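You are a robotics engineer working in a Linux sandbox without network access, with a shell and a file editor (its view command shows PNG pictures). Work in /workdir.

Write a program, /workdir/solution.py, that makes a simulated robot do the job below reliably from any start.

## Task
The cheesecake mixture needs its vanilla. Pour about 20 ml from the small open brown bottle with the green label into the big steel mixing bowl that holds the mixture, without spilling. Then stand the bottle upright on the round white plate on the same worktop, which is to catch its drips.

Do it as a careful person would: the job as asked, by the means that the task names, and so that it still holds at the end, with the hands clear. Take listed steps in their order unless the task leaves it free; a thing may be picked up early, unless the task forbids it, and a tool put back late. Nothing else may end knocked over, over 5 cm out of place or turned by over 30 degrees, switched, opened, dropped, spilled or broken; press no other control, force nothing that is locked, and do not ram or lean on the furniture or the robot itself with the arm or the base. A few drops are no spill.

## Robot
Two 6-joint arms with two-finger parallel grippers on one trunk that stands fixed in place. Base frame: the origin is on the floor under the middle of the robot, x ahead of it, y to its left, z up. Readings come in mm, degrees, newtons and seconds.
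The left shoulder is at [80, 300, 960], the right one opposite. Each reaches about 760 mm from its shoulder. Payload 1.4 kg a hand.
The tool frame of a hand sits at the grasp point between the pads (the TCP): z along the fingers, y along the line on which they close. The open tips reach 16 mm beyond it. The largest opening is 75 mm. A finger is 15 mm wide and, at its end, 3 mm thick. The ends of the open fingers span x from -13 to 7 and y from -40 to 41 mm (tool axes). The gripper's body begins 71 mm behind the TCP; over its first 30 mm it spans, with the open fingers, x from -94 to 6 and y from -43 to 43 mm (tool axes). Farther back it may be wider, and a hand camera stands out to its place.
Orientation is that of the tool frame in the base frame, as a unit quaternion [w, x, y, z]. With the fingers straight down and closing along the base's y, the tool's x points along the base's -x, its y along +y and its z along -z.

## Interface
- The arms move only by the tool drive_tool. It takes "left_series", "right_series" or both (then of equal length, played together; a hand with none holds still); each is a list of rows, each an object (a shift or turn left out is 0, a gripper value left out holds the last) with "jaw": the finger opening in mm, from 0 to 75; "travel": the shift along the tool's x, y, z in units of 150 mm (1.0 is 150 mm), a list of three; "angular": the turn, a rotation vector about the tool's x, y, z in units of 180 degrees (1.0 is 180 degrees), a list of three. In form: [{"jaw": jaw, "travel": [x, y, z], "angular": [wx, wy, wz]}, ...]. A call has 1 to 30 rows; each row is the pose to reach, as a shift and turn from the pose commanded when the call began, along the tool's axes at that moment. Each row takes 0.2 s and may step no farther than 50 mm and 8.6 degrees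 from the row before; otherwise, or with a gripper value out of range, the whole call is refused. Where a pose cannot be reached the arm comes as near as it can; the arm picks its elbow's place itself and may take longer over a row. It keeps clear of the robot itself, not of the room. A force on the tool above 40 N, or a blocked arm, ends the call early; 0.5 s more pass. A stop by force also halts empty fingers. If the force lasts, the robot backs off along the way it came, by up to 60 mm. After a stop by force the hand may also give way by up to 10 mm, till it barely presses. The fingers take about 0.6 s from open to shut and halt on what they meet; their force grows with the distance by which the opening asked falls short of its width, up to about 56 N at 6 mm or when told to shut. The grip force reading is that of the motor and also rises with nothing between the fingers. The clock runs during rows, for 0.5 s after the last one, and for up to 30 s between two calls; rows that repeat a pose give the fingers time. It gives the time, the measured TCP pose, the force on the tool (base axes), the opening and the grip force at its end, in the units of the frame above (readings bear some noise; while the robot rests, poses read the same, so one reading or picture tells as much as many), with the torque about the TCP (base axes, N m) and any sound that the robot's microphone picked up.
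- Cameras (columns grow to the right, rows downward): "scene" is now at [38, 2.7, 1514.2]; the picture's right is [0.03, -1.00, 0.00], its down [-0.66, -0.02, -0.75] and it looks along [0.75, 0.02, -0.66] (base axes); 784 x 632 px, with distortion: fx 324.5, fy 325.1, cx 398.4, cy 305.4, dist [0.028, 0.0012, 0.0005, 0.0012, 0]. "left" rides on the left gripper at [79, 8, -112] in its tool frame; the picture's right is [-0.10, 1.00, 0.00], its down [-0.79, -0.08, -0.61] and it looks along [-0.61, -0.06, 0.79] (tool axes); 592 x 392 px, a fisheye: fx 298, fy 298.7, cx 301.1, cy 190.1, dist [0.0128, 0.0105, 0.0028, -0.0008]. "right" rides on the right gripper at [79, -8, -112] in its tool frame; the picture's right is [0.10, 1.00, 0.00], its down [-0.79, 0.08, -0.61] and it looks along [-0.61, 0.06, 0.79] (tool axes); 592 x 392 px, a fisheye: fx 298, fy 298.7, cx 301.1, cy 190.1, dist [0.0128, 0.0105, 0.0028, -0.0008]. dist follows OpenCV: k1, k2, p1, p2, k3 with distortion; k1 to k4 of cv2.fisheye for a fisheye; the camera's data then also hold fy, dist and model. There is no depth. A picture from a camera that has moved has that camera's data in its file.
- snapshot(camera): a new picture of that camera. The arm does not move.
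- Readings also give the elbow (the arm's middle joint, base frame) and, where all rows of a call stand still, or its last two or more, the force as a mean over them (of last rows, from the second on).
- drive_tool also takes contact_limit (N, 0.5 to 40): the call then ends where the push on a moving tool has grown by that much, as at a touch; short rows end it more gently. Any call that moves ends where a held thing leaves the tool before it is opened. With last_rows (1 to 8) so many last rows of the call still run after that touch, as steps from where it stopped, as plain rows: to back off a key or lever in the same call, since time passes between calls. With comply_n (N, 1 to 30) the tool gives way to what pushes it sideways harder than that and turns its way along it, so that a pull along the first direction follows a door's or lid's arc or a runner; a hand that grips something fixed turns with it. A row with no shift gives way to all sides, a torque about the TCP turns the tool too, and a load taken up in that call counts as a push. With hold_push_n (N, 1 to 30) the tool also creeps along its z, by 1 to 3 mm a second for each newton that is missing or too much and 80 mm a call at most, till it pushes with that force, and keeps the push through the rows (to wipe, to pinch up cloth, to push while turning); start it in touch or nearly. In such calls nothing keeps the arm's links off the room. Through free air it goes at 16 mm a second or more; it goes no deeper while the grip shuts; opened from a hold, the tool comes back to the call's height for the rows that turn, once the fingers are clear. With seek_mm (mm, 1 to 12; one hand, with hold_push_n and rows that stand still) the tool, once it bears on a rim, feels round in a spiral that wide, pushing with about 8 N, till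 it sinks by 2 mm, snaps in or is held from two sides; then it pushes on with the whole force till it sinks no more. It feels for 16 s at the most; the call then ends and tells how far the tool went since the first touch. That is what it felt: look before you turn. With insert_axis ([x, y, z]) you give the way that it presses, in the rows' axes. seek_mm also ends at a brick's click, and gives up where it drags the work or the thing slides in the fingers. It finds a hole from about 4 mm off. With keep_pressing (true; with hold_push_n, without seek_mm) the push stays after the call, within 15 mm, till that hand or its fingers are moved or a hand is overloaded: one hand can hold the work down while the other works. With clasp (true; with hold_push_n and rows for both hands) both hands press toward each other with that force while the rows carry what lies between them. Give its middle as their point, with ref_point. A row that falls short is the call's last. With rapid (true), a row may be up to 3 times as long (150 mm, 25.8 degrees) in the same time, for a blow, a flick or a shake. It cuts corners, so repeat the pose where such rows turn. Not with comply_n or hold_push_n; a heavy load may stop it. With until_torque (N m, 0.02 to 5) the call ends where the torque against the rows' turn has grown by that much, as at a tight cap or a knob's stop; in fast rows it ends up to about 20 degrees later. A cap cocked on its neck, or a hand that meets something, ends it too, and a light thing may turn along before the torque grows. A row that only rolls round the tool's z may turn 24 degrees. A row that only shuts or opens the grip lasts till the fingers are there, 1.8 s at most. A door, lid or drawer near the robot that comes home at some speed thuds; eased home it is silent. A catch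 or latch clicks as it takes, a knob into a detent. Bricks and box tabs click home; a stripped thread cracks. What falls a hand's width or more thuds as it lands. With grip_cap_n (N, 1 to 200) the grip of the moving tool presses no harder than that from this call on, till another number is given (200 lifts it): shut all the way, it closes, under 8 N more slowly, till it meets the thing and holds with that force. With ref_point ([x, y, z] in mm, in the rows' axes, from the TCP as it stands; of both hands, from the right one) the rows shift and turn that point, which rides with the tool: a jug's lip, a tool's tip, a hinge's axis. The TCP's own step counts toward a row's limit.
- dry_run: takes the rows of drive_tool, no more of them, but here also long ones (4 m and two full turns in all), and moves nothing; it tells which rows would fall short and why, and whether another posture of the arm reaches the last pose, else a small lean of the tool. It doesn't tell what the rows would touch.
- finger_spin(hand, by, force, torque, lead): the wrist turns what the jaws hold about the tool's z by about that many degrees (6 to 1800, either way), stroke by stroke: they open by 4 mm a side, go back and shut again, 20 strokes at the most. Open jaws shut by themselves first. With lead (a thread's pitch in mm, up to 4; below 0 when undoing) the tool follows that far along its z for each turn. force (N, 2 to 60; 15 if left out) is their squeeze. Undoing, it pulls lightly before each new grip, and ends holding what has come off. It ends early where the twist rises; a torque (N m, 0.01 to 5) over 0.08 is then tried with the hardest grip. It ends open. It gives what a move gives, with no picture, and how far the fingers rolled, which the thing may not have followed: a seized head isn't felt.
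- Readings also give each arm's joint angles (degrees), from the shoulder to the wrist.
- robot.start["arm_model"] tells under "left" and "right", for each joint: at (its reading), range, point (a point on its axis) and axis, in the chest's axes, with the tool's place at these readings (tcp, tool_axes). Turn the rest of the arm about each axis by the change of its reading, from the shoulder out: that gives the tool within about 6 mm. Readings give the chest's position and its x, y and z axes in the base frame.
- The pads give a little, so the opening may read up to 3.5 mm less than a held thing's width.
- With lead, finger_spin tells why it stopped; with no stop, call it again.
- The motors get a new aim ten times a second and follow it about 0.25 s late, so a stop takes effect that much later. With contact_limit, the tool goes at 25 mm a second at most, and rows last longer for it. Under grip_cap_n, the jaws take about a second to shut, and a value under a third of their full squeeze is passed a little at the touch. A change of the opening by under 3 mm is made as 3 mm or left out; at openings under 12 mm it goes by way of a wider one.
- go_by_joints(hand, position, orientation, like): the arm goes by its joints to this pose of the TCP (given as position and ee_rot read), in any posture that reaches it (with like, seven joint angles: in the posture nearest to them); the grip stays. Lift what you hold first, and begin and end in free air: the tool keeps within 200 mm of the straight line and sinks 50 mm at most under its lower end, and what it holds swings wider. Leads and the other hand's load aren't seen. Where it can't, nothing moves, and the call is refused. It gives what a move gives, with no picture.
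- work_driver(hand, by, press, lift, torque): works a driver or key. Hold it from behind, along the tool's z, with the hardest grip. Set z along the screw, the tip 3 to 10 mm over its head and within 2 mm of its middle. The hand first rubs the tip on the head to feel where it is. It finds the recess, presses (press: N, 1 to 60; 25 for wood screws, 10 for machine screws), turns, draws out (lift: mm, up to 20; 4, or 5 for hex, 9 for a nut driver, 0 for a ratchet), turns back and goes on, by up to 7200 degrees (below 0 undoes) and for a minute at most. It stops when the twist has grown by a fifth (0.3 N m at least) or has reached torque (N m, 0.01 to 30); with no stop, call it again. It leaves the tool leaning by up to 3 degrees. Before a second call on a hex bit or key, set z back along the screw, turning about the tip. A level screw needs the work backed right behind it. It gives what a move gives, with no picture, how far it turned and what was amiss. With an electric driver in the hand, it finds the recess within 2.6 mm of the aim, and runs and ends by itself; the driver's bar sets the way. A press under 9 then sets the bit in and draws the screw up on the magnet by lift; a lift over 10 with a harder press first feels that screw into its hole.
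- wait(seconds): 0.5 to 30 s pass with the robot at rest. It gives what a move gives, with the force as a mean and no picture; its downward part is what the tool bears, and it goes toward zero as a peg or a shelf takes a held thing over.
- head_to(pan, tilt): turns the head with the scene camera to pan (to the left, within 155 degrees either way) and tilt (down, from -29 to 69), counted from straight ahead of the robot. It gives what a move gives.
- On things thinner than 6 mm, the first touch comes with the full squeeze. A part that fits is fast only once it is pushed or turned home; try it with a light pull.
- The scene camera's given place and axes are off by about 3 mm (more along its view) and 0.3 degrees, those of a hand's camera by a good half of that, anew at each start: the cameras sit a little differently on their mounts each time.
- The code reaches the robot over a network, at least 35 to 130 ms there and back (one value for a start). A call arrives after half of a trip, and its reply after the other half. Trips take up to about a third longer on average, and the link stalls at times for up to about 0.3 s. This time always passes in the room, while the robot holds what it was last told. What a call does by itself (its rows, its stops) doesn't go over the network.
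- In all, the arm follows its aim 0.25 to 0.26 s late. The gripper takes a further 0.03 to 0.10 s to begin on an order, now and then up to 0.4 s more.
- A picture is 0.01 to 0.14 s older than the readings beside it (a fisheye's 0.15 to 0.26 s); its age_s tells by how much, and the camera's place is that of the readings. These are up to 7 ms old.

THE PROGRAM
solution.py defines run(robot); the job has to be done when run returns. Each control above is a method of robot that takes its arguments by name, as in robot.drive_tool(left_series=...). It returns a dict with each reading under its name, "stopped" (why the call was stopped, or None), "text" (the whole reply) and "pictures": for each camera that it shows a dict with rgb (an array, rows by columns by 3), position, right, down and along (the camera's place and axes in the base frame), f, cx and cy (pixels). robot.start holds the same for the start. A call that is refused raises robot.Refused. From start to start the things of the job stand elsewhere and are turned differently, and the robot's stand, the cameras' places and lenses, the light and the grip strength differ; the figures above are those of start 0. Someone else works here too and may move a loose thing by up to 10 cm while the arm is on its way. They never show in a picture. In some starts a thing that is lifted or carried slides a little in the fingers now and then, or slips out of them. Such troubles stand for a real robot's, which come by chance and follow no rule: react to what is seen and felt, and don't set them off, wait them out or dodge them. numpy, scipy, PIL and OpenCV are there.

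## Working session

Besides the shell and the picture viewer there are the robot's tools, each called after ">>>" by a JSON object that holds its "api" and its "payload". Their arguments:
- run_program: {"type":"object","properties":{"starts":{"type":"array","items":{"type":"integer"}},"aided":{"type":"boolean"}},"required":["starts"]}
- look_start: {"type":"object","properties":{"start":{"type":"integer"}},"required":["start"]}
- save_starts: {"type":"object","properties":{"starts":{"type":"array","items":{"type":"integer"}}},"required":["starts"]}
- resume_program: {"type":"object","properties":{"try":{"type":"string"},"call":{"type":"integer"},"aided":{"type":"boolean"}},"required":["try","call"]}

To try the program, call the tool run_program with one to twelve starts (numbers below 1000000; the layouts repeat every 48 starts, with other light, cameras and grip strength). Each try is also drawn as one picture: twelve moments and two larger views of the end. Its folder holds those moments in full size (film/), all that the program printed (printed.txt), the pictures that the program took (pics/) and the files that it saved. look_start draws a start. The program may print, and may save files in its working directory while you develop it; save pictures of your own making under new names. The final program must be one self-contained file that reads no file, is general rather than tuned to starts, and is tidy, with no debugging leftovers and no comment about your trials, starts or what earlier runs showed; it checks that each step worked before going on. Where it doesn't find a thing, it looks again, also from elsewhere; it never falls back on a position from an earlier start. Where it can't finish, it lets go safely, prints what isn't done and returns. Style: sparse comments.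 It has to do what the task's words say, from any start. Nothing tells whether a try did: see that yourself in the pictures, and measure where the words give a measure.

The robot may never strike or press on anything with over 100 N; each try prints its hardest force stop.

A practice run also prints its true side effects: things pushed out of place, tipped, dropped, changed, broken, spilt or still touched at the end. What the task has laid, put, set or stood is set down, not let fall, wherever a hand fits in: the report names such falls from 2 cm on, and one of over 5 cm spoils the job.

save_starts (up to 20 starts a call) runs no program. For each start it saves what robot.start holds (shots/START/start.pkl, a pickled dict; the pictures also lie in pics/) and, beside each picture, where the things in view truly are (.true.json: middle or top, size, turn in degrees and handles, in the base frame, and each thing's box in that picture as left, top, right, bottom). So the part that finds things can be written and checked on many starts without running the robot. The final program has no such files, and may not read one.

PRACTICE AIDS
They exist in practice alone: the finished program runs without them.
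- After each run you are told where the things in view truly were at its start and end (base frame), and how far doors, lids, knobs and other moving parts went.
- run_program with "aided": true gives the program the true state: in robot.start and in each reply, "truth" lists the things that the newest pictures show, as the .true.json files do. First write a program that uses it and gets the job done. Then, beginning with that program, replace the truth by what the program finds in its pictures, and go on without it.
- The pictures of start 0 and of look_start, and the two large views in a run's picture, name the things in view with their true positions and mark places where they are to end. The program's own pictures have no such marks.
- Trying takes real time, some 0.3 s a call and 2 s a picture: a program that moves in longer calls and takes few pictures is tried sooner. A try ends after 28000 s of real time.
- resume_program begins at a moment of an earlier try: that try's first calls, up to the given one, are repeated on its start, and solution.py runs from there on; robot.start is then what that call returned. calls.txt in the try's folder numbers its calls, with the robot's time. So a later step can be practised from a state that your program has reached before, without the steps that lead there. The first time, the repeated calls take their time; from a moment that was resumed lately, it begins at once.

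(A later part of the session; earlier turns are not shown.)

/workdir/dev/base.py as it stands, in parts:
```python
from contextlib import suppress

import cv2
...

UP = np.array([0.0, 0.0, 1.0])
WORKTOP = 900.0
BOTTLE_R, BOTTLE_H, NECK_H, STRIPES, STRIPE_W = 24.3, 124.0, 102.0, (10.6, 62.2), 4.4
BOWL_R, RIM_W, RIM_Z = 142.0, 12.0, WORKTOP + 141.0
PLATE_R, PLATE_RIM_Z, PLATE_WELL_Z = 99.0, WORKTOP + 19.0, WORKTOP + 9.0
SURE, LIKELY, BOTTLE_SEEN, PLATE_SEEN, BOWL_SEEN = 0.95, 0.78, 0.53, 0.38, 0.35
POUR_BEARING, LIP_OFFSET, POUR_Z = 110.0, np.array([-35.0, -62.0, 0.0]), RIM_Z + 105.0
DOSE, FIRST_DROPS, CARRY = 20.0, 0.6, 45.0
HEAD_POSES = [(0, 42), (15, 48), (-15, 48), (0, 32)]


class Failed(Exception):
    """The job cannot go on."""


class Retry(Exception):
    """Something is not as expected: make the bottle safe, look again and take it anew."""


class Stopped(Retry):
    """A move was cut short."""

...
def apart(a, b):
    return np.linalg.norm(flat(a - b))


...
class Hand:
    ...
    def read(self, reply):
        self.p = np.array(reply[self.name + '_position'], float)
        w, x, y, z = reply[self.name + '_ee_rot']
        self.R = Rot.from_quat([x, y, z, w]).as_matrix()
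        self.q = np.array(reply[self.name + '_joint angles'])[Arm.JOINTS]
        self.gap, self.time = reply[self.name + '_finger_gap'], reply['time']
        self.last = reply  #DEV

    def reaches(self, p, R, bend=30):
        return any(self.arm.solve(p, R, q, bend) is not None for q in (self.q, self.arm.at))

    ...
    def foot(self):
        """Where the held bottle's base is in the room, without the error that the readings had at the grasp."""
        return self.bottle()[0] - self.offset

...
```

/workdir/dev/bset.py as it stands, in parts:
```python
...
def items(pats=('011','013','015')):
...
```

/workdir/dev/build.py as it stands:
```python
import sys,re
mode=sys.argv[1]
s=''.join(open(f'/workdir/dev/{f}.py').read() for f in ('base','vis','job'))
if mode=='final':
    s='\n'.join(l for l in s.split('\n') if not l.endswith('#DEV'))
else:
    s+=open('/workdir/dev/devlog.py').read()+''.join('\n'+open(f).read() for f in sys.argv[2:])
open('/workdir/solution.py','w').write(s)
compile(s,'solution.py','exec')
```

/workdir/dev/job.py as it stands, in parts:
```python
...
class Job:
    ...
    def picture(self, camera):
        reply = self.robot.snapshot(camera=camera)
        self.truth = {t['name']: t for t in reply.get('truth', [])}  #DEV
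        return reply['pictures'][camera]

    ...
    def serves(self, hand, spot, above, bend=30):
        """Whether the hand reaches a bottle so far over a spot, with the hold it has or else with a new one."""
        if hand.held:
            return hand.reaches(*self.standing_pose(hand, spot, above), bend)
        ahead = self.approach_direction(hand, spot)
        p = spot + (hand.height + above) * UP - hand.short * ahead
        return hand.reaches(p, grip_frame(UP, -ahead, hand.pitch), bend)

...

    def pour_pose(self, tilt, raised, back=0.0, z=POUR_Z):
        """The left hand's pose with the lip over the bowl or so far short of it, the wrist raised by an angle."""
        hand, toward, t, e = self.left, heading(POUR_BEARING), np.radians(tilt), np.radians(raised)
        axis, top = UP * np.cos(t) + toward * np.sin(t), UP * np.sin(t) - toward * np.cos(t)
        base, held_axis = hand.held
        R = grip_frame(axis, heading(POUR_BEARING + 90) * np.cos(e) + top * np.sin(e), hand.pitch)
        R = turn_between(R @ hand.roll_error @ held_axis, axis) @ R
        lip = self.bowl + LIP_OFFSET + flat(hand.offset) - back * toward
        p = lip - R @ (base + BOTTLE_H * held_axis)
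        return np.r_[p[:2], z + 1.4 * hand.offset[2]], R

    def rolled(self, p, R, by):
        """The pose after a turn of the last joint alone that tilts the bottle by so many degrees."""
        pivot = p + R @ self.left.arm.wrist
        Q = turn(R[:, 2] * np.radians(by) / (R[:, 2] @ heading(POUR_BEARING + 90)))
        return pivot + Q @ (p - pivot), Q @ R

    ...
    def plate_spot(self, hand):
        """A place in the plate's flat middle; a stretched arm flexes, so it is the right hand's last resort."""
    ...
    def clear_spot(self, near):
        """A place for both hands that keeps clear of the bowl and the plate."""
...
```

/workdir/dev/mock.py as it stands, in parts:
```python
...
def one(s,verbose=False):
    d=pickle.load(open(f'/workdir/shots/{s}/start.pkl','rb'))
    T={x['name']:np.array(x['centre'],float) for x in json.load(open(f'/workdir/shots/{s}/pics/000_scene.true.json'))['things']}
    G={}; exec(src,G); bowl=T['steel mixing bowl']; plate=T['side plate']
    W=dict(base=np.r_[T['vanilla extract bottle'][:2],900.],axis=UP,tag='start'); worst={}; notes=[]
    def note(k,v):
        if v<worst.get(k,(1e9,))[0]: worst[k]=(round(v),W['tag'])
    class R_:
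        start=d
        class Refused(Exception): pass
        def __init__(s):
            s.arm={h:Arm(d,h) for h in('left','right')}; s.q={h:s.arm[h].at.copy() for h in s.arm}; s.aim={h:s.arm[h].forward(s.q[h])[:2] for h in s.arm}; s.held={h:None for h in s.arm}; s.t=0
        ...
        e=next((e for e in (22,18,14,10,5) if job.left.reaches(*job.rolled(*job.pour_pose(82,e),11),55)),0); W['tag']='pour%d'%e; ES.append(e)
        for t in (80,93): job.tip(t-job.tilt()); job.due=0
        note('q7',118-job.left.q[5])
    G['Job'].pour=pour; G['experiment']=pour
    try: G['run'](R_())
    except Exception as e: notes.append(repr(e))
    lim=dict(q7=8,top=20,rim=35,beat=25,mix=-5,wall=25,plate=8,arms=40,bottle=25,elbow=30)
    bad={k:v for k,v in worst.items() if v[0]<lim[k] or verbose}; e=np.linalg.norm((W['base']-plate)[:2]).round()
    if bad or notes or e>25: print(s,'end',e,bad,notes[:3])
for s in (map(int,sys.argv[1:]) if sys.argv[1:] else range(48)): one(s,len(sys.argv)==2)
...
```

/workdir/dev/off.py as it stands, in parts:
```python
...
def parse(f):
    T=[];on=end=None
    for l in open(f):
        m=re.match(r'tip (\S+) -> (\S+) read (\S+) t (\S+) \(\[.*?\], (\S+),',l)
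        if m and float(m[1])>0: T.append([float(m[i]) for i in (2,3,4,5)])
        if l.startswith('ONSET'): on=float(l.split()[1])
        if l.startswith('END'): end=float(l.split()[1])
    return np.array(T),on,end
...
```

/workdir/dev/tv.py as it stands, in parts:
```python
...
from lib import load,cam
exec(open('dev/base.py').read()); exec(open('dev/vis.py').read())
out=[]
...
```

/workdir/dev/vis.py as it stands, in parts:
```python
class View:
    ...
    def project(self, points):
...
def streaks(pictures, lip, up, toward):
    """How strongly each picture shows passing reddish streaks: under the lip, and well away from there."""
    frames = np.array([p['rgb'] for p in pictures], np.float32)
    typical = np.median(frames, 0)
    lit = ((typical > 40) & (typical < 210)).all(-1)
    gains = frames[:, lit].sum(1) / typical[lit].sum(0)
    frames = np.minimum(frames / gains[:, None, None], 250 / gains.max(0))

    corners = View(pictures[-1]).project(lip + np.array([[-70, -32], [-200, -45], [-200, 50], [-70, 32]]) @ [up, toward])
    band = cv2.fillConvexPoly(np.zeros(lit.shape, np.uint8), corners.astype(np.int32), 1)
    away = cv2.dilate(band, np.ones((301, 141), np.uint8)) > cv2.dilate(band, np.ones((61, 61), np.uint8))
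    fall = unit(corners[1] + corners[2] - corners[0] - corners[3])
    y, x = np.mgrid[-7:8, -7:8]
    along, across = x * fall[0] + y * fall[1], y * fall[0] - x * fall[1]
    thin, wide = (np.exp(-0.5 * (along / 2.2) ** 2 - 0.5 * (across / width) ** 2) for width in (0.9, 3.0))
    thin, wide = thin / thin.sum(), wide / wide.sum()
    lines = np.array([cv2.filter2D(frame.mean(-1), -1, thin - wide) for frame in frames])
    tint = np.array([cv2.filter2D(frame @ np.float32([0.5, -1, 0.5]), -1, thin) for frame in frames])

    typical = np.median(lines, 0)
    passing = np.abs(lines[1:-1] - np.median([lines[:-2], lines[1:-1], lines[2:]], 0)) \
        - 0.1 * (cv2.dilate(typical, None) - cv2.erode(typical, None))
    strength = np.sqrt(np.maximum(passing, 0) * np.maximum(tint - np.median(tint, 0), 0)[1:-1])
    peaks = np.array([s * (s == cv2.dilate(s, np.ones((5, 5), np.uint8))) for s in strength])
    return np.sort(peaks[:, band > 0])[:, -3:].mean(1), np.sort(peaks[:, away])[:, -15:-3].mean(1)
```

```bash
cd /workdir && python3 - <<'EOF'
j=open('dev/job.py').read()
j=j.replace("def pour_pose(self, tilt, raised, back=0.0, z=POUR_Z):","def pour_pose(self, tilt, raised, back=0.0):")
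j=j.replace("return np.r_[p[:2], z + 1.4 * hand.offset[2]], R","return np.r_[p[:2], POUR_Z + 1.4 * hand.offset[2]], R")
open('dev/job.py','w').write(j)
b=open('dev/base.py').read()
b=b.replace("DOSE, FIRST_DROPS, CARRY = 20.0, 0.6, 45.0","DOSE, FIRST_DROPS, CARRY = 20.0, 0.6, 42.0")
open('dev/base.py','w').write(b)
EOF
python3 dev/build.py final; python3 -m pyflakes solution.py 2>&1 | head; awk 'length>120{print FILENAME": "FNR": "length}' solution.py; wc solution.py; sed -n '/^def ml_per_degree/,$p' solution.py
```

```text
python3.13: No module named pyflakes
solution.py: 436: 121
solution.py: 614: 123
  862  4726 39101 solution.py
def ml_per_degree(onset):
    """What further tilt yields once it runs; a low level, which runs later, gives less."""
    return 5.0 - 0.08 * (onset - 82)


class Job:
    def __init__(self, robot):
        self.robot = robot
        # The pouring grip is flat and shallow, so that the lower finger stays out of the stream.
        self.left = Hand(robot, 'left', pitch=26, height=52, short=7)
        self.right = Hand(robot, 'right', pitch=26, height=58, short=3)
        self.bowl, self.plate, self.free_spot = None, None, None
        self.due, self.trail, self.doubts = DOSE, [], []

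    @property
    def poured(self):
        return self.due < 4

    def picture(self, camera):
        reply = self.robot.snapshot(camera=camera)
        return reply['pictures'][camera]

    def view(self, camera):
        return View(self.picture(camera))

    def doubt(self, what, times):
        """Start the step anew, unless that has been done so many times for the same reason."""
        self.doubts.append(what)
        if self.doubts.count(what) <= times:
            raise Retry(what)

    def locate(self, finder, least, view):
        """The best sighting and its score, with further looks from other head poses while it is poor."""
        best = finder(view)
        for pan, tilt in HEAD_POSES:
            if best[1] < least:
                self.robot.head_to(pan=pan, tilt=tilt)
                best = max(best, finder(self.view('scene')), key=lambda sighting: sighting[1])
        return best

    def survey(self):
        view = self.view('scene')
        self.bowl, bowl_score = self.locate(find_bowl, BOWL_SEEN, view)
        self.plate, plate_score = self.locate(find_plate, PLATE_SEEN, view)
        if bowl_score < BOWL_SEEN or plate_score < PLATE_SEEN:
            raise Failed(f'the {"bowl" if bowl_score < BOWL_SEEN else "plate"} was not found')
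        spot, score = self.locate(lambda v: find_standing_bottle(v, self.plate), BOTTLE_SEEN, view)
        if spot is None or (score < BOTTLE_SEEN and not self.seen_from_near(spot)):
            raise Failed('the bottle is not seen standing')
        return spot

    def seen_from_near(self, spot):
        hand = self.choose_hand(spot)
        ahead = self.approach_direction(hand, spot)
        R = grip_frame(UP, -ahead, 48)
        hand.go(hand.within_reach(spot + 160 * UP - 135 * ahead, R), R)
        score = spot_bottle(self.view(hand.name), spot, UP)[2]
        hand.go(*hand.rest)
        return score > LIKELY

    def approach_direction(self, hand, spot):
        straight = bearing(spot - hand.arm.shoulder)
        to_bowl = flat(self.bowl - spot)
        if np.linalg.norm(to_bowl) < BOWL_R + 110:
            straight += np.clip(bearing(to_bowl) - straight, -25, 25)
        return heading(straight)

    def serves(self, hand, spot, above, bend=30):
        """Whether the hand reaches a bottle so far over a spot, with the hold it has or else with a new one."""
        if hand.held:
            return hand.reaches(*self.standing_pose(hand, spot, above), bend)
        ahead = self.approach_direction(hand, spot)
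        p = spot + (hand.height + above) * UP - hand.short * ahead
        return hand.reaches(p, grip_frame(UP, -ahead, hand.pitch), bend)

    def take(self, hand, spot):
        ahead, base, axis = self.approach_direction(hand, spot), spot, UP
        stages = [(135, 105, 48), (100, 40, 30), (60, 10, hand.pitch), (hand.short, 0, hand.pitch)]
        stage = 0
        for _ in range(14):
            back, above, pitch = stages[stage]
            R = grip_frame(axis, -ahead, pitch)
            p = base + (hand.height + above) * axis - back * ahead
            if stage == 0:
                p = hand.within_reach(p, R)
            hand.go(p, R, mm=30 if stage < 2 else 14)
            seen, seen_axis, score = spot_bottle(self.view(hand.name), base, axis)
            if score < LIKELY or apart(seen, spot) > 45:
                raise Retry('the bottle is no longer where it stood')
            base, axis = seen, seen_axis
            miss = grip_frame(axis, -ahead, 0).T @ (base + hand.height * axis - hand.short * ahead - hand.p)
            slant = angle_between(hand.R[:, 2], -axis) - (90 - hand.pitch)
            if stage < 3:
                stage += 1
            elif np.all(np.abs(miss) < [4, 5, 3]) and abs(slant) < 2:
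                break
        else:
            raise Retry('the fingers could not be lined up with the bottle')
        hand.set_jaw(0)
        if not 42 < hand.gap < 54:
            raise Retry('the fingers missed the bottle')
        hand.held, hand.width = (hand.R.T @ (base - hand.p), hand.R.T @ axis), hand.gap
        self.check_hold(hand)
        base, hand.vertical = hand.bottle()
        hand.offset = np.clip(base - spot, [-12, -12, -20], [12, 12, 45])
        hand.roll_error = turn_between(hand.held[1], hand.R.T @ UP)

    def check_hold(self, hand):
        """Measure how the bottle sits in the fingers, also where it has slid down; False if it is not seen."""
        view, (base, axis), best = self.view(hand.name), hand.bottle(), (None, None, 0.0)
        for slide in (0, 25, 50):
            if best[2] < SURE:
                best = max(best, fit_bottle(view, base - slide * axis, axis, 21, 0.08), key=lambda fit: fit[2])
        base, axis, score = best
        if score > LIKELY:
            hand.held = hand.R.T @ (base - hand.p), hand.R.T @ axis
        return score > LIKELY

    def check_grip(self, hand, mm=11, deg=8):
        if not self.check_hold(hand):
            self.doubt('the bottle is not seen in the fingers', 2)
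        base, axis = hand.held
        if -base @ axis > hand.height + mm or np.degrees(np.arcsin(-axis[2])) > hand.pitch + deg:
            self.doubt('the bottle has slid too far in the fingers', 8)

    def lift(self, hand):
        p, R = hand.p, hand.R
        hand.shift(45 * UP + 6 * unit(flat(R[:, 2])), mm=12)
        hand.go(hand.within_reach(p + CARRY * UP, R, 25), R, 2, 5, mm=12)
        self.check_grip(hand)

    def let_go(self, hand):
        hand.held = None
        if hand.jaw < 75:
            hand.set_jaw(75)
        back = -unit(flat(hand.R[:, 2]))
        hand.shift(45 * back + 14 * UP, mm=15)
        if apart(hand.p, hand.arm.shoulder) > 380 and hand.p[2] < WORKTOP + 150:
            R = grip_frame(UP, back, 48)
            hand.go(hand.within_reach(hand.p + 85 * back + 95 * UP, R), R)
        hand.go(*hand.rest)

    def pour_pose(self, tilt, raised, back=0.0):
        """The left hand's pose with the lip over the bowl or so far short of it, the wrist raised by an angle."""
        hand, toward, t, e = self.left, heading(POUR_BEARING), np.radians(tilt), np.radians(raised)
        axis, top = UP * np.cos(t) + toward * np.sin(t), UP * np.sin(t) - toward * np.cos(t)
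        base, held_axis = hand.held
        R = grip_frame(axis, heading(POUR_BEARING + 90) * np.cos(e) + top * np.sin(e), hand.pitch)
        R = turn_between(R @ hand.roll_error @ held_axis, axis) @ R
        lip = self.bowl + LIP_OFFSET + flat(hand.offset) - back * toward
        p = lip - R @ (base + BOTTLE_H * held_axis)
        return np.r_[p[:2], POUR_Z + 1.4 * hand.offset[2]], R

    def rolled(self, p, R, by):
        """The pose after a turn of the last joint alone that tilts the bottle by so many degrees."""
        pivot = p + R @ self.left.arm.wrist
        Q = turn(R[:, 2] * np.radians(by) / (R[:, 2] @ heading(POUR_BEARING + 90)))
        return pivot + Q @ (p - pivot), Q @ R

    def wrist_raise(self):
        """As high over the mixer as the arm's reach allows."""
        return next((e for e in (22, 18, 14, 10, 5) if self.left.reaches(*self.rolled(*self.pour_pose(82, e), 11), 55)), 0)

    def tilt(self):
        return angle_between(self.left.R @ self.left.roll_error @ self.left.held[1], UP)

    def bowl_shift(self):
        """How far the bowl lies from its place under the lip, as the left hand's camera sees both."""
        view = self.view('left')
        level = turn_between(find_vertical(view, self.left.vertical)[0], UP)
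        view.axes = view.axes @ level.T
        span = np.arange(-130, 131, 6.0)
        centre, score = find_bowl(view, self.bowl + lattice(span, span, np.arange(-5, 50, 8.0)))
        base, axis = self.left.bottle()
        lip = view.eye + level @ (base + BOTTLE_H * axis - view.eye)
        shift = flat(centre + LIP_OFFSET - lip)
        if score > BOWL_SEEN * (0.7 if np.linalg.norm(shift) < 40 else 1):
            return shift
        self.doubt('the bowl is not seen under the bottle', 1)
        return np.zeros(3)

    def carry_to_bowl(self):
        """The open bottle rises upright over its free spot and is tilted only above the rim."""
        hand = self.left
        p, R = self.standing_pose(hand, self.free_spot, RIM_Z + 30 - WORKTOP)
        hand.go(hand.within_reach(p, R), R, mm=20, deg=4)
        self.check_grip(hand)
        self.trail = [(hand.within_reach(p, R), R)]
        p, R = self.pour_pose(55, self.wrist_raise() / 2, 70)
        hand.go(hand.within_reach(p, R), R, mm=22, deg=5)
        self.check_grip(hand, 18, 12)
        self.trail.append((hand.within_reach(p, R), R))
        for _ in range(3):
            hand.go(*self.rolled(*self.pour_pose(82, self.wrist_raise()), -14), 3, 6, mm=15, deg=3)
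            hand.ease()
            self.check_grip(hand, 18, 12)
            shift = self.bowl_shift()
            if np.linalg.norm(shift) < 25:
                return
            self.bowl = self.bowl + shift
        raise Retry('the lip could not be brought over the bowl')

    def tip(self, by, pace=2):
        """Only the wrist turns, as a jerk of the arm would slop the liquid and shake the camera."""
        hand, n = self.left, int(np.ceil(abs(by) / pace))
        poses = [self.rolled(hand.aim_p, hand.aim_R, part) for part in np.linspace(0, by, n + 1)[1:]]
        try:
            reached = hand.play(poses)
        except Stopped:
            reached = hand.command(*poses[-1], mm=6, deg=1)
        if not reached:
            raise Failed('the bottle cannot be tilted far enough')

    def gauge(self):
        """While nothing runs yet: the true vertical and the error of the read tilt."""
        ups, errors = [], []
        for tilt in (73.5, 75, 76.5, 78):
            self.tip(max(0.5, tilt - self.tilt() - np.median(errors or [0])))
            self.left.read(self.robot.wait(seconds=1))
            view = self.view('left')
            _, axis, score = fit_bottle(view, *self.left.bottle(), 12, 0.08)
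            up, support = find_vertical(view, self.left.vertical)
            if score > LIKELY and support > 400:
                ups.append(up)
                errors.append(angle_between(axis, up) - self.tilt())
        return np.median(ups or [self.left.vertical], 0), np.median(errors or [0])

    def drops_fall(self, up):
        base, axis = self.left.bottle()
        pictures = [self.picture('left') for _ in range(12)]
        inside, outside = streaks(pictures, base + BOTTLE_H * axis, up, heading(POUR_BEARING))
        return np.count_nonzero(inside > 1.4 + 1.15 * outside) >= 2

    def pour(self):
        """Tilt in small steps until drops are seen; the dose is then a matter of the further tilt."""
        up, error = self.gauge()
        tilts, wet = [self.tilt()], [False]
        while sum(wet[-5:]) < 2:
            if self.tilt() + error > 93:
                raise Failed('nothing was seen to run from the bottle')
            self.tip(0.8 if self.tilt() + error < 80 else 0.4)
            wet.append(self.drops_fall(up))
            tilts.append(self.tilt())
        first = wet.index(True, -5)
        onset = np.mean(tilts[first - 1:first + 1]) + FIRST_DROPS
        rate = ml_per_degree(onset + error)
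        goal = onset + self.due / rate
        for _ in range(12):
            self.due = (goal - self.tilt()) * rate
            if self.due < 1:
                break
            self.tip(min(0.9, goal - self.tilt()))
        self.left.read(self.robot.wait(seconds=6))

    def carry_back(self):
        if self.left.held and self.tilt() > 70:
            self.tip(66 - self.tilt(), 5)
            self.robot.wait(seconds=2)
        while self.trail:
            self.left.go(*self.trail.pop(), mm=22, deg=5)

    def plate_spot(self, hand):
        """A place in the plate's flat middle; a stretched arm flexes, so it is the right hand's last resort."""
        inward = unit(flat(hand.arm.shoulder - self.plate))
        for bend in (55,) if hand is self.left else (55, 42, 30):
            for spot in (self.plate + d * inward for d in (0, 10, 20)):
                if self.serves(hand, spot, CARRY, bend):
                    return spot
        return None

    def clear_spot(self, near):
        """A place for both hands that keeps clear of the bowl and the plate."""
        ways = [unit(flat(thing - near)) for thing in (self.plate, self.bowl)]
        for spot in (near + d * way for d in range(0, 200, 15) for way in ways):
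            if apart(spot, self.plate) > PLATE_R + 50 and apart(spot, self.bowl) > BOWL_R + 80 \
                    and self.serves(self.left, spot, CARRY) and self.serves(self.right, spot, CARRY):
                return spot
        return near

    def safe_spot(self, hand):
        """Back to the free spot; a bottle that hangs by its neck goes down where it is, clear of the plate's rim."""
        here = hand.foot()
        if hand.width > 42 or here[2] > WORKTOP + CARRY + 25:
            return self.clear_spot(self.free_spot)
        if apart(here, self.plate) > PLATE_R + 35:
            return np.r_[here[:2], WORKTOP]
        on_plate = self.plate_spot(hand)
        return on_plate if self.poured and on_plate is not None else self.free_spot

    def standing_pose(self, hand, spot, above):
        """The pose that holds the bottle upright so far over a spot."""
        ahead = self.approach_direction(hand, spot)
        upright = unit(hand.vertical + 0.02 * ahead)
        R = grip_frame(upright, -ahead, hand.pitch)
        R = turn_between(R @ hand.held[1], upright) @ R
        return spot + hand.offset + above * UP - R @ hand.held[0], R

    def hover(self, hand, spot):
        """Come down to carrying height first, then travel low and slowly."""
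        self.check_hold(hand)
        if hand.foot()[2] > WORKTOP + CARRY + 25:
            hand.go(*self.standing_pose(hand, self.free_spot, CARRY), mm=20, deg=4)
        legs = int(np.ceil((apart(spot, hand.foot()) - 10) / 80))
        for via in np.linspace(flat(hand.foot()), flat(spot), 1 + legs)[1:]:
            p, R = self.standing_pose(hand, via + WORKTOP * UP, CARRY)
            hand.go(hand.within_reach(p, R, 25), R, mm=14, deg=4)
            self.check_hold(hand)

    def check_plate(self):
        seen, score = find_plate(self.view('scene'))
        if score > PLATE_SEEN and apart(seen, self.plate) > 8:
            self.plate = seen
        return score > PLATE_SEEN

    def hover_over_plate(self, hand):
        """The spot on the plate under the bottle, or None if this hand does not reach the plate."""
        for _ in range(4):
            spot = self.plate_spot(hand)
            if spot is None:
                return None
            self.hover(hand, spot)
            if not self.check_plate():
                self.doubt('the plate is not seen under the bottle', 1)
            if apart(spot, self.plate) < 24 and apart(spot, hand.foot()) < 12:
                return spot
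        raise Retry('the bottle could not be brought over the plate')

    def lower(self, hand, spot):
        """Go down until the support bears the bottle."""
        hand.go(*self.standing_pose(hand, spot, min(22, hand.foot()[2] - spot[2])), mm=12, deg=3)
        heights = [hand.p[2]] * 2
        for _ in range(24):
            hand.shift(-5 * UP)
            heights.append(hand.p[2])
            borne = hand.p[2] - hand.aim_p[2]
            stalled = len(heights) > 3 and heights[-3] - heights[-1] < 4 and hand.foot()[2] < spot[2] + 12
            if borne > 25 or (borne > 1 and stalled):
                hand.held = None
                return
        raise Failed('the bottle met no support')

    def choose_hand(self, spot):
        order = [self.left, self.right]
        if self.poured and self.plate_spot(self.right) is not None:
            order.reverse()
        for hand, above in zip(order, (15, 0)):
            if self.serves(hand, spot, above):
                return hand
        raise Failed('the bottle is out of reach')

    def move_bottle(self, hand, spot):
        """One grip: pour if that is due, then on to the plate or to where the other hand can take over."""
        if spot[2] == WORKTOP or self.free_spot is None:
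            self.free_spot = self.clear_spot(flat(spot) + WORKTOP * UP)
        self.take(hand, spot)
        self.lift(hand)
        if not self.poured and hand is self.left:
            self.hover(hand, self.free_spot)
            self.carry_to_bowl()
            self.pour()
            self.carry_back()
            self.check_plate()
        goal = self.hover_over_plate(hand) if self.poured else None
        if goal is None:
            goal = self.clear_spot(self.free_spot)
            self.hover(hand, goal)
        self.lower(hand, goal)

    def make_safe(self, hand):
        """Leave the bowl, stand a bottle that is still held, and take the hand away."""
        for _ in range(4):
            with suppress(Retry, Failed):
                self.carry_back()
                if hand.held:
                    self.check_hold(hand)
                if hand.held and hand.foot()[2] > WORKTOP + 7:
                    spot = self.safe_spot(hand)
                    self.hover(hand, spot)
                    self.lower(hand, spot)
                break
        self.let_go(hand)

    def run(self):
        for hand in (self.left, self.right):
            hand.go(*hand.rest)
        for _ in range(20):
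            spot = self.survey()
            if self.poured and apart(spot, self.plate) < 45:
                return
            hand = self.choose_hand(spot)
            try:
                self.move_bottle(hand, spot)
            except Retry as trouble:
                print(f'{trouble}; trying again')
            except (Failed, self.robot.Refused):
                self.make_safe(hand)
                raise
            self.make_safe(hand)
        raise Failed('the bottle kept getting away')


def run(robot):
    job = Job(robot)
    try:
        job.run()
    except (Failed, robot.Refused) as trouble:
        undone = 'the bottle is not standing on the plate' + ('' if job.poured else ' and the vanilla is not poured')
        print(f'Not done: {undone}, because {trouble}.')
    else:
        print('The vanilla is poured and the bottle stands on the plate.')
```

```bash
cd /workdir && python3 - <<'EOF'
b=open('dev/base.py').read()
b=b.replace('''from contextlib import suppress
''','''"""Pour a dose of vanilla into the mixing bowl, then stand the bottle on the plate (mm and degrees throughout)."""
from contextlib import suppress
''',1)
old=b[b.index("UP = np.array"):b.index("class Failed")]
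new='''UP = np.array([0.0, 0.0, 1.0])

# Shapes of the things; STRIPES are the heights of the label's two pale borders.
WORKTOP = 900.0
BOTTLE_R, BOTTLE_H, NECK_H, STRIPES, STRIPE_W = 24.3, 124.0, 102.0, (10.6, 62.2), 4.4
BOWL_R, RIM_W, RIM_Z = 142.0, 12.0, WORKTOP + 141.0
PLATE_R, PLATE_RIM_Z, PLATE_WELL_Z = 99.0, WORKTOP + 19.0, WORKTOP + 9.0

# Least scores of a sighting, by a hand camera and by the scene camera.
SURE, LIKELY = 0.95, 0.78
BOTTLE_SEEN, PLATE_SEEN, BOWL_SEEN = 0.53, 0.38, 0.35
HEAD_POSES = [(0, 42), (15, 48), (-15, 48), (0, 32)]

# The lip is held over the half of the bowl that the beaters leave free.
POUR_BEARING, LIP_OFFSET, POUR_Z = 110.0, np.array([-35.0, -62.0, 0.0]), RIM_Z + 105.0
DOSE_ML = 20.0
DRIP_ANGLE = 0.6
CARRY = 42.0


'''
b=b.replace(old,new)
b=b.replace("class Retry(Exception):","class Retry(Failed):")
open('dev/base.py','w').write(b)
j=open('dev/job.py').read()
j=j.replace("FIRST_DROPS","DRIP_ANGLE").replace("= DOSE, []","= DOSE_ML, []").replace("suppress(Retry, Failed)","suppress(Failed)")
j=j.replace('''        return next((e for e in (22, 18, 14, 10, 5) if self.left.reaches(*self.rolled(*self.pour_pose(82, e), 11), 55)), 0)
''','''        for raised in (22, 18, 14, 10, 5):
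            if self.left.reaches(*self.rolled(*self.pour_pose(82, raised), 11), 55):
                return raised
        return 0
''')
j=j.replace('''    def picture(self, camera):
        reply = self.robot.snapshot(camera=camera)
        self.truth = {t['name']: t for t in reply.get('truth', [])}  #DEV
        return reply['pictures'][camera]
''','''    def picture(self, camera):
        reply = self.robot.snapshot(camera=camera)  #DEV
        self.truth = {t['name']: t for t in reply.get('truth', [])}  #DEV
        return reply['pictures'][camera]  #DEV
        return self.robot.snapshot(camera=camera)['pictures'][camera]
''')
open('dev/job.py','w').write(j)
v=open('dev/vis.py').read()
v=v.replace('''    corners = View(pictures[-1]).project(lip + np.array([[-70, -32], [-200, -45], [-200, 50], [-70, 32]]) @ [up, toward])
''','''    under_lip = lip + np.array([[-70, -32], [-200, -45], [-200, 50], [-70, 32]]) @ [up, toward]
    corners = View(pictures[-1]).project(under_lip)
''')
open('dev/vis.py','w').write(v)
m=open('dev/mock.py').read()
m=m.replace("    G={}; exec(src,G);","""    import os
    if os.environ.get('MOVE'):
        rng=np.random.default_rng(s+int(os.environ.get('SEED',0))*100); E0=np.array([(-400,230),(-339,130),(-230,24),(-167,-102),(-250,-373),(173,-721),(900,0),(0,900)],np.float32)+np.float32(T['steel mixing bowl'][:2])
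        for _ in range(200):
            T2={k:v.copy() for k,v in T.items()}; a=rng.uniform(0,6.28); nm=os.environ['MOVE']; T2[nm][:2]+=rng.uniform(60,100)*np.array([np.cos(a),np.sin(a)])
            b_,p_,w_=(T2[k][:2] for k in ('vanilla extract bottle','side plate','steel mixing bowl')); edge=lambda x:cv2.pointPolygonTest(E0.reshape(-1,1,2),(float(x[0]),float(x[1])),True)
            if edge(b_)>40 and edge(p_)>90 and np.linalg.norm(b_-p_)>135 and np.linalg.norm(b_-w_)>185 and np.linalg.norm(p_-w_)>260: T=T2; break
    G={}; exec(src,G);""")
m=m.replace("if bad or notes or e>25: print(s,'end',e,bad,notes[:3])","bad.pop('q7',0)\n    if bad or notes or e>25: print(s,T['vanilla extract bottle'][:2].round(),plate[:2].round(),'end',e,bad,notes[:2])")
open('dev/mock.py','w').write(m)
EOF
python3 dev/build.py dev; echo bottle; MOVE='vanilla extract bottle' python3 dev/mock.py; echo plate; MOVE='side plate' python3 dev/mock.py; grep -h ONSET runs/02[2-8]_*/log.txt | awk '{printf "%.1f\n", $2+$4}' | sort -n | tr '\n' ' '
```

```text
bottle
31 [552. 126.] [ 692. -227.] end 0.0 {'rim': (29, 'l:shut')} []
Counter({22: 41, 14: 7})
plate
0 [580.  79.] [ 775. -148.] end 298.0 {} [('Not done: the bottle is not standing on the plate, because the bottle kept getting away.',)]
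1 [549. 106.] [ 757. -110.] end 240.0 {'rim': (13, 'l:lift'), 'elbow': (25, 'l:shut')} [('unreach', 'left', 'l:shut'), ('Not done: the bottle is not standing on the plate, because the bottle kept getting away.',)]
4 [549.  77.] [ 754. -141.] end 305.0 {'elbow': (16, 'r:shut')} [('unreach', 'right', 'r:shut'), ('unreach', 'right', 'r:shut')]
16 [526. -50.] [ 750. -139.] end 242.0 {} [('Not done: the bottle is not standing on the plate, because the bottle kept getting away.',)]
26 [559.  16.] [ 766. -188.] end 291.0 {} [('Not done: the bottle is not standing on the plate, because the bottle kept getting away.',)]
27 [612.  69.] [744. -71.] end 192.0 {'elbow': (26, 'l:lift')} [('unreach', 'left', 'l:shut'), ('unreach', 'left', 'l:shut')]
29 [522.  13.] [ 760. -149.] end 288.0 {} [('Not done: the bottle is not standing on the plate, because the bottle kept getting away.',)]
31 [552. 126.] [ 756. -206.] end 272.0 {'rim': (29, 'l:shut'), 'elbow': (17, 'r:lift')} [('unreach', 'right', 'r:shut'), ('unreach', 'right', 'r:shut')]
34 [557.   7.] [ 774. -111.] end 248.0 {} [('Not done: the bottle is not standing on the plate, because the bottle kept getting away.',)]
42 [574.  10.] [ 815. -171.] end 301.0 {'elbow': (20, 'l:shut')} [('Not done: the bottle is not standing on the plate, because the bottle kept getting away.',)]
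43 [667.   1.] [ 797. -234.] end 316.0 {'elbow': (16, 'l:lift')} [('unreach', 'left', 'l:shut'), ('unreach', 'left', 'l:shut')]
Counter({22: 41, 14: 7})
81.5 82.0 82.4 82.7 82.7 82.7 82.7 83.4 83.5 83.8 83.9 83.9 84.3 85.1 85.2 85.5 86.1 86.2 86.2 86.2 86.3 86.4 86.5 86.6 86.9 87.7 87.7 87.8 
```

```bash
cd /workdir && python3 - <<'EOF'
j=open('dev/job.py').read()
old=j[j.index("        for bend in (55,) if hand is self.left"):j.index("    def clear_spot(")]
new='''        options = [(55, 0), (55, 10), (55, 20), (42, 10), (42, 20), (30, 20), (26, 28)]
        for bend, off_centre in options[:3] if hand is self.left else options:
            spot = self.plate + off_centre * inward
            if self.serves(hand, spot, CARRY, bend):
                return spot
        return None

'''
j=j.replace(old,new)
j=j.replace("if apart(spot, self.plate) < 24 and apart(spot, hand.foot()) < 12:","if apart(hand.foot(), self.plate) < 32 and apart(hand.foot(), spot) < 12:")
j=j.replace('''            order.reverse()
''','''            order.reverse()
        elif self.poured and self.plate_spot(self.left) is None:
            raise Failed('the plate is out of reach')
''')
open('dev/job.py','w').write(j)
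EOF
sed -n '/def hover_over_plate/,/def lower/p' dev/job.py
```

```text
    def hover_over_plate(self, hand):
        """The spot on the plate under the bottle, or None if this hand does not reach the plate."""
        for _ in range(4):
            spot = self.plate_spot(hand)
            if spot is None:
                return None
            self.hover(hand, spot)
            if not self.check_plate():
                self.doubt('the plate is not seen under the bottle', 1)
            if apart(hand.foot(), self.plate) < 32 and apart(hand.foot(), spot) < 12:
                return spot
        raise Retry('the bottle could not be brought over the plate')

    def lower(self, hand, spot):
```

```bash
cd /workdir && sed -i 's/(30, 20), (26, 28)\]/(30, 20), (26, 26)]/; s/apart(hand.foot(), self.plate) < 32/apart(hand.foot(), self.plate) < 35/' dev/job.py && python3 dev/build.py dev && python3 dev/mock.py && MOVE='side plate' python3 dev/mock.py | cut -c1-200; python3 dev/build.py final; awk 'length>120{print FNR": "length}' solution.py; python3 - <<'EOF'
import ast,re
s=open('/workdir/solution.py').read(); t=ast.parse(s)
names=[n.name for n in ast.walk(t) if isinstance(n,(ast.FunctionDef,ast.ClassDef))]+[x.id for n in t.body if isinstance(n,ast.Assign) for x in ast.walk(n.targets[0]) if isinstance(x,ast.Name)]
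print('once only:',[n for n in names if len(re.findall(r'\b'+n+r'\b',s))<2])
print(re.findall(r'.*(?:\blog\(|show\(|truth|open\(|DEV).*',s))
EOF
cp solution.py dev/final_v8.py
```

```text
31 [552. 126.] [ 692. -227.] end 0.0 {'rim': (29, 'l:shut')} []
Counter({22: 41, 14: 7})
0 [580.  79.] [ 775. -148.] end 299.0 {} [('Not done: the bottle is not standing on the plate, because the plate is out of reach.',)]
1 [549. 106.] [ 757. -110.] end 240.0 {} [('Not done: the bottle is not standing on the plate, because the plate is out of reach.',)]
4 [549.  77.] [ 754. -141.] end 305.0 {'elbow': (16, 'r:shut')} [('unreach', 'right', 'r:shut'), ('unreach', 'right', 'r:shut')]
16 [526. -50.] [ 750. -139.] end 26.0 {} []
26 [559.  16.] [ 766. -188.] end 291.0 {'elbow': (17, 'r:shut')} [('unreach', 'right', 'r:shut'), ('unreach', 'right', 'r:shut')]
27 [612.  69.] [744. -71.] end 209.0 {'elbow': (15, 'r:shut')} [('unreach', 'right', 'r:shut'), ('unreach', 'right', 'r:shut')]
29 [522.  13.] [ 760. -149.] end 288.0 {} [('Not done: the bottle is not standing on the plate, because the bottle kept getting away.',)]
31 [552. 126.] [ 756. -206.] end 26.0 {'rim': (29, 'l:shut')} []
34 [557.   7.] [ 774. -111.] end 247.0 {} [('Not done: the bottle is not standing on the plate, because the plate is out of reach.',)]
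42 [574.  10.] [ 815. -171.] end 301.0 {} [('Not done: the bottle is not standing on the plate, because the plate is out of reach.',)]
43 [667.   1.] [ 797. -234.] end 268.0 {} [('Not done: the bottle is not standing on the plate, because the plate is out of reach.',)]
Counter({22: 41, 14: 7})
once only: []
['        self.log = np.log(cv2.GaussianBlur(self.rgb, (0, 0), 0.6) + 10)']
```

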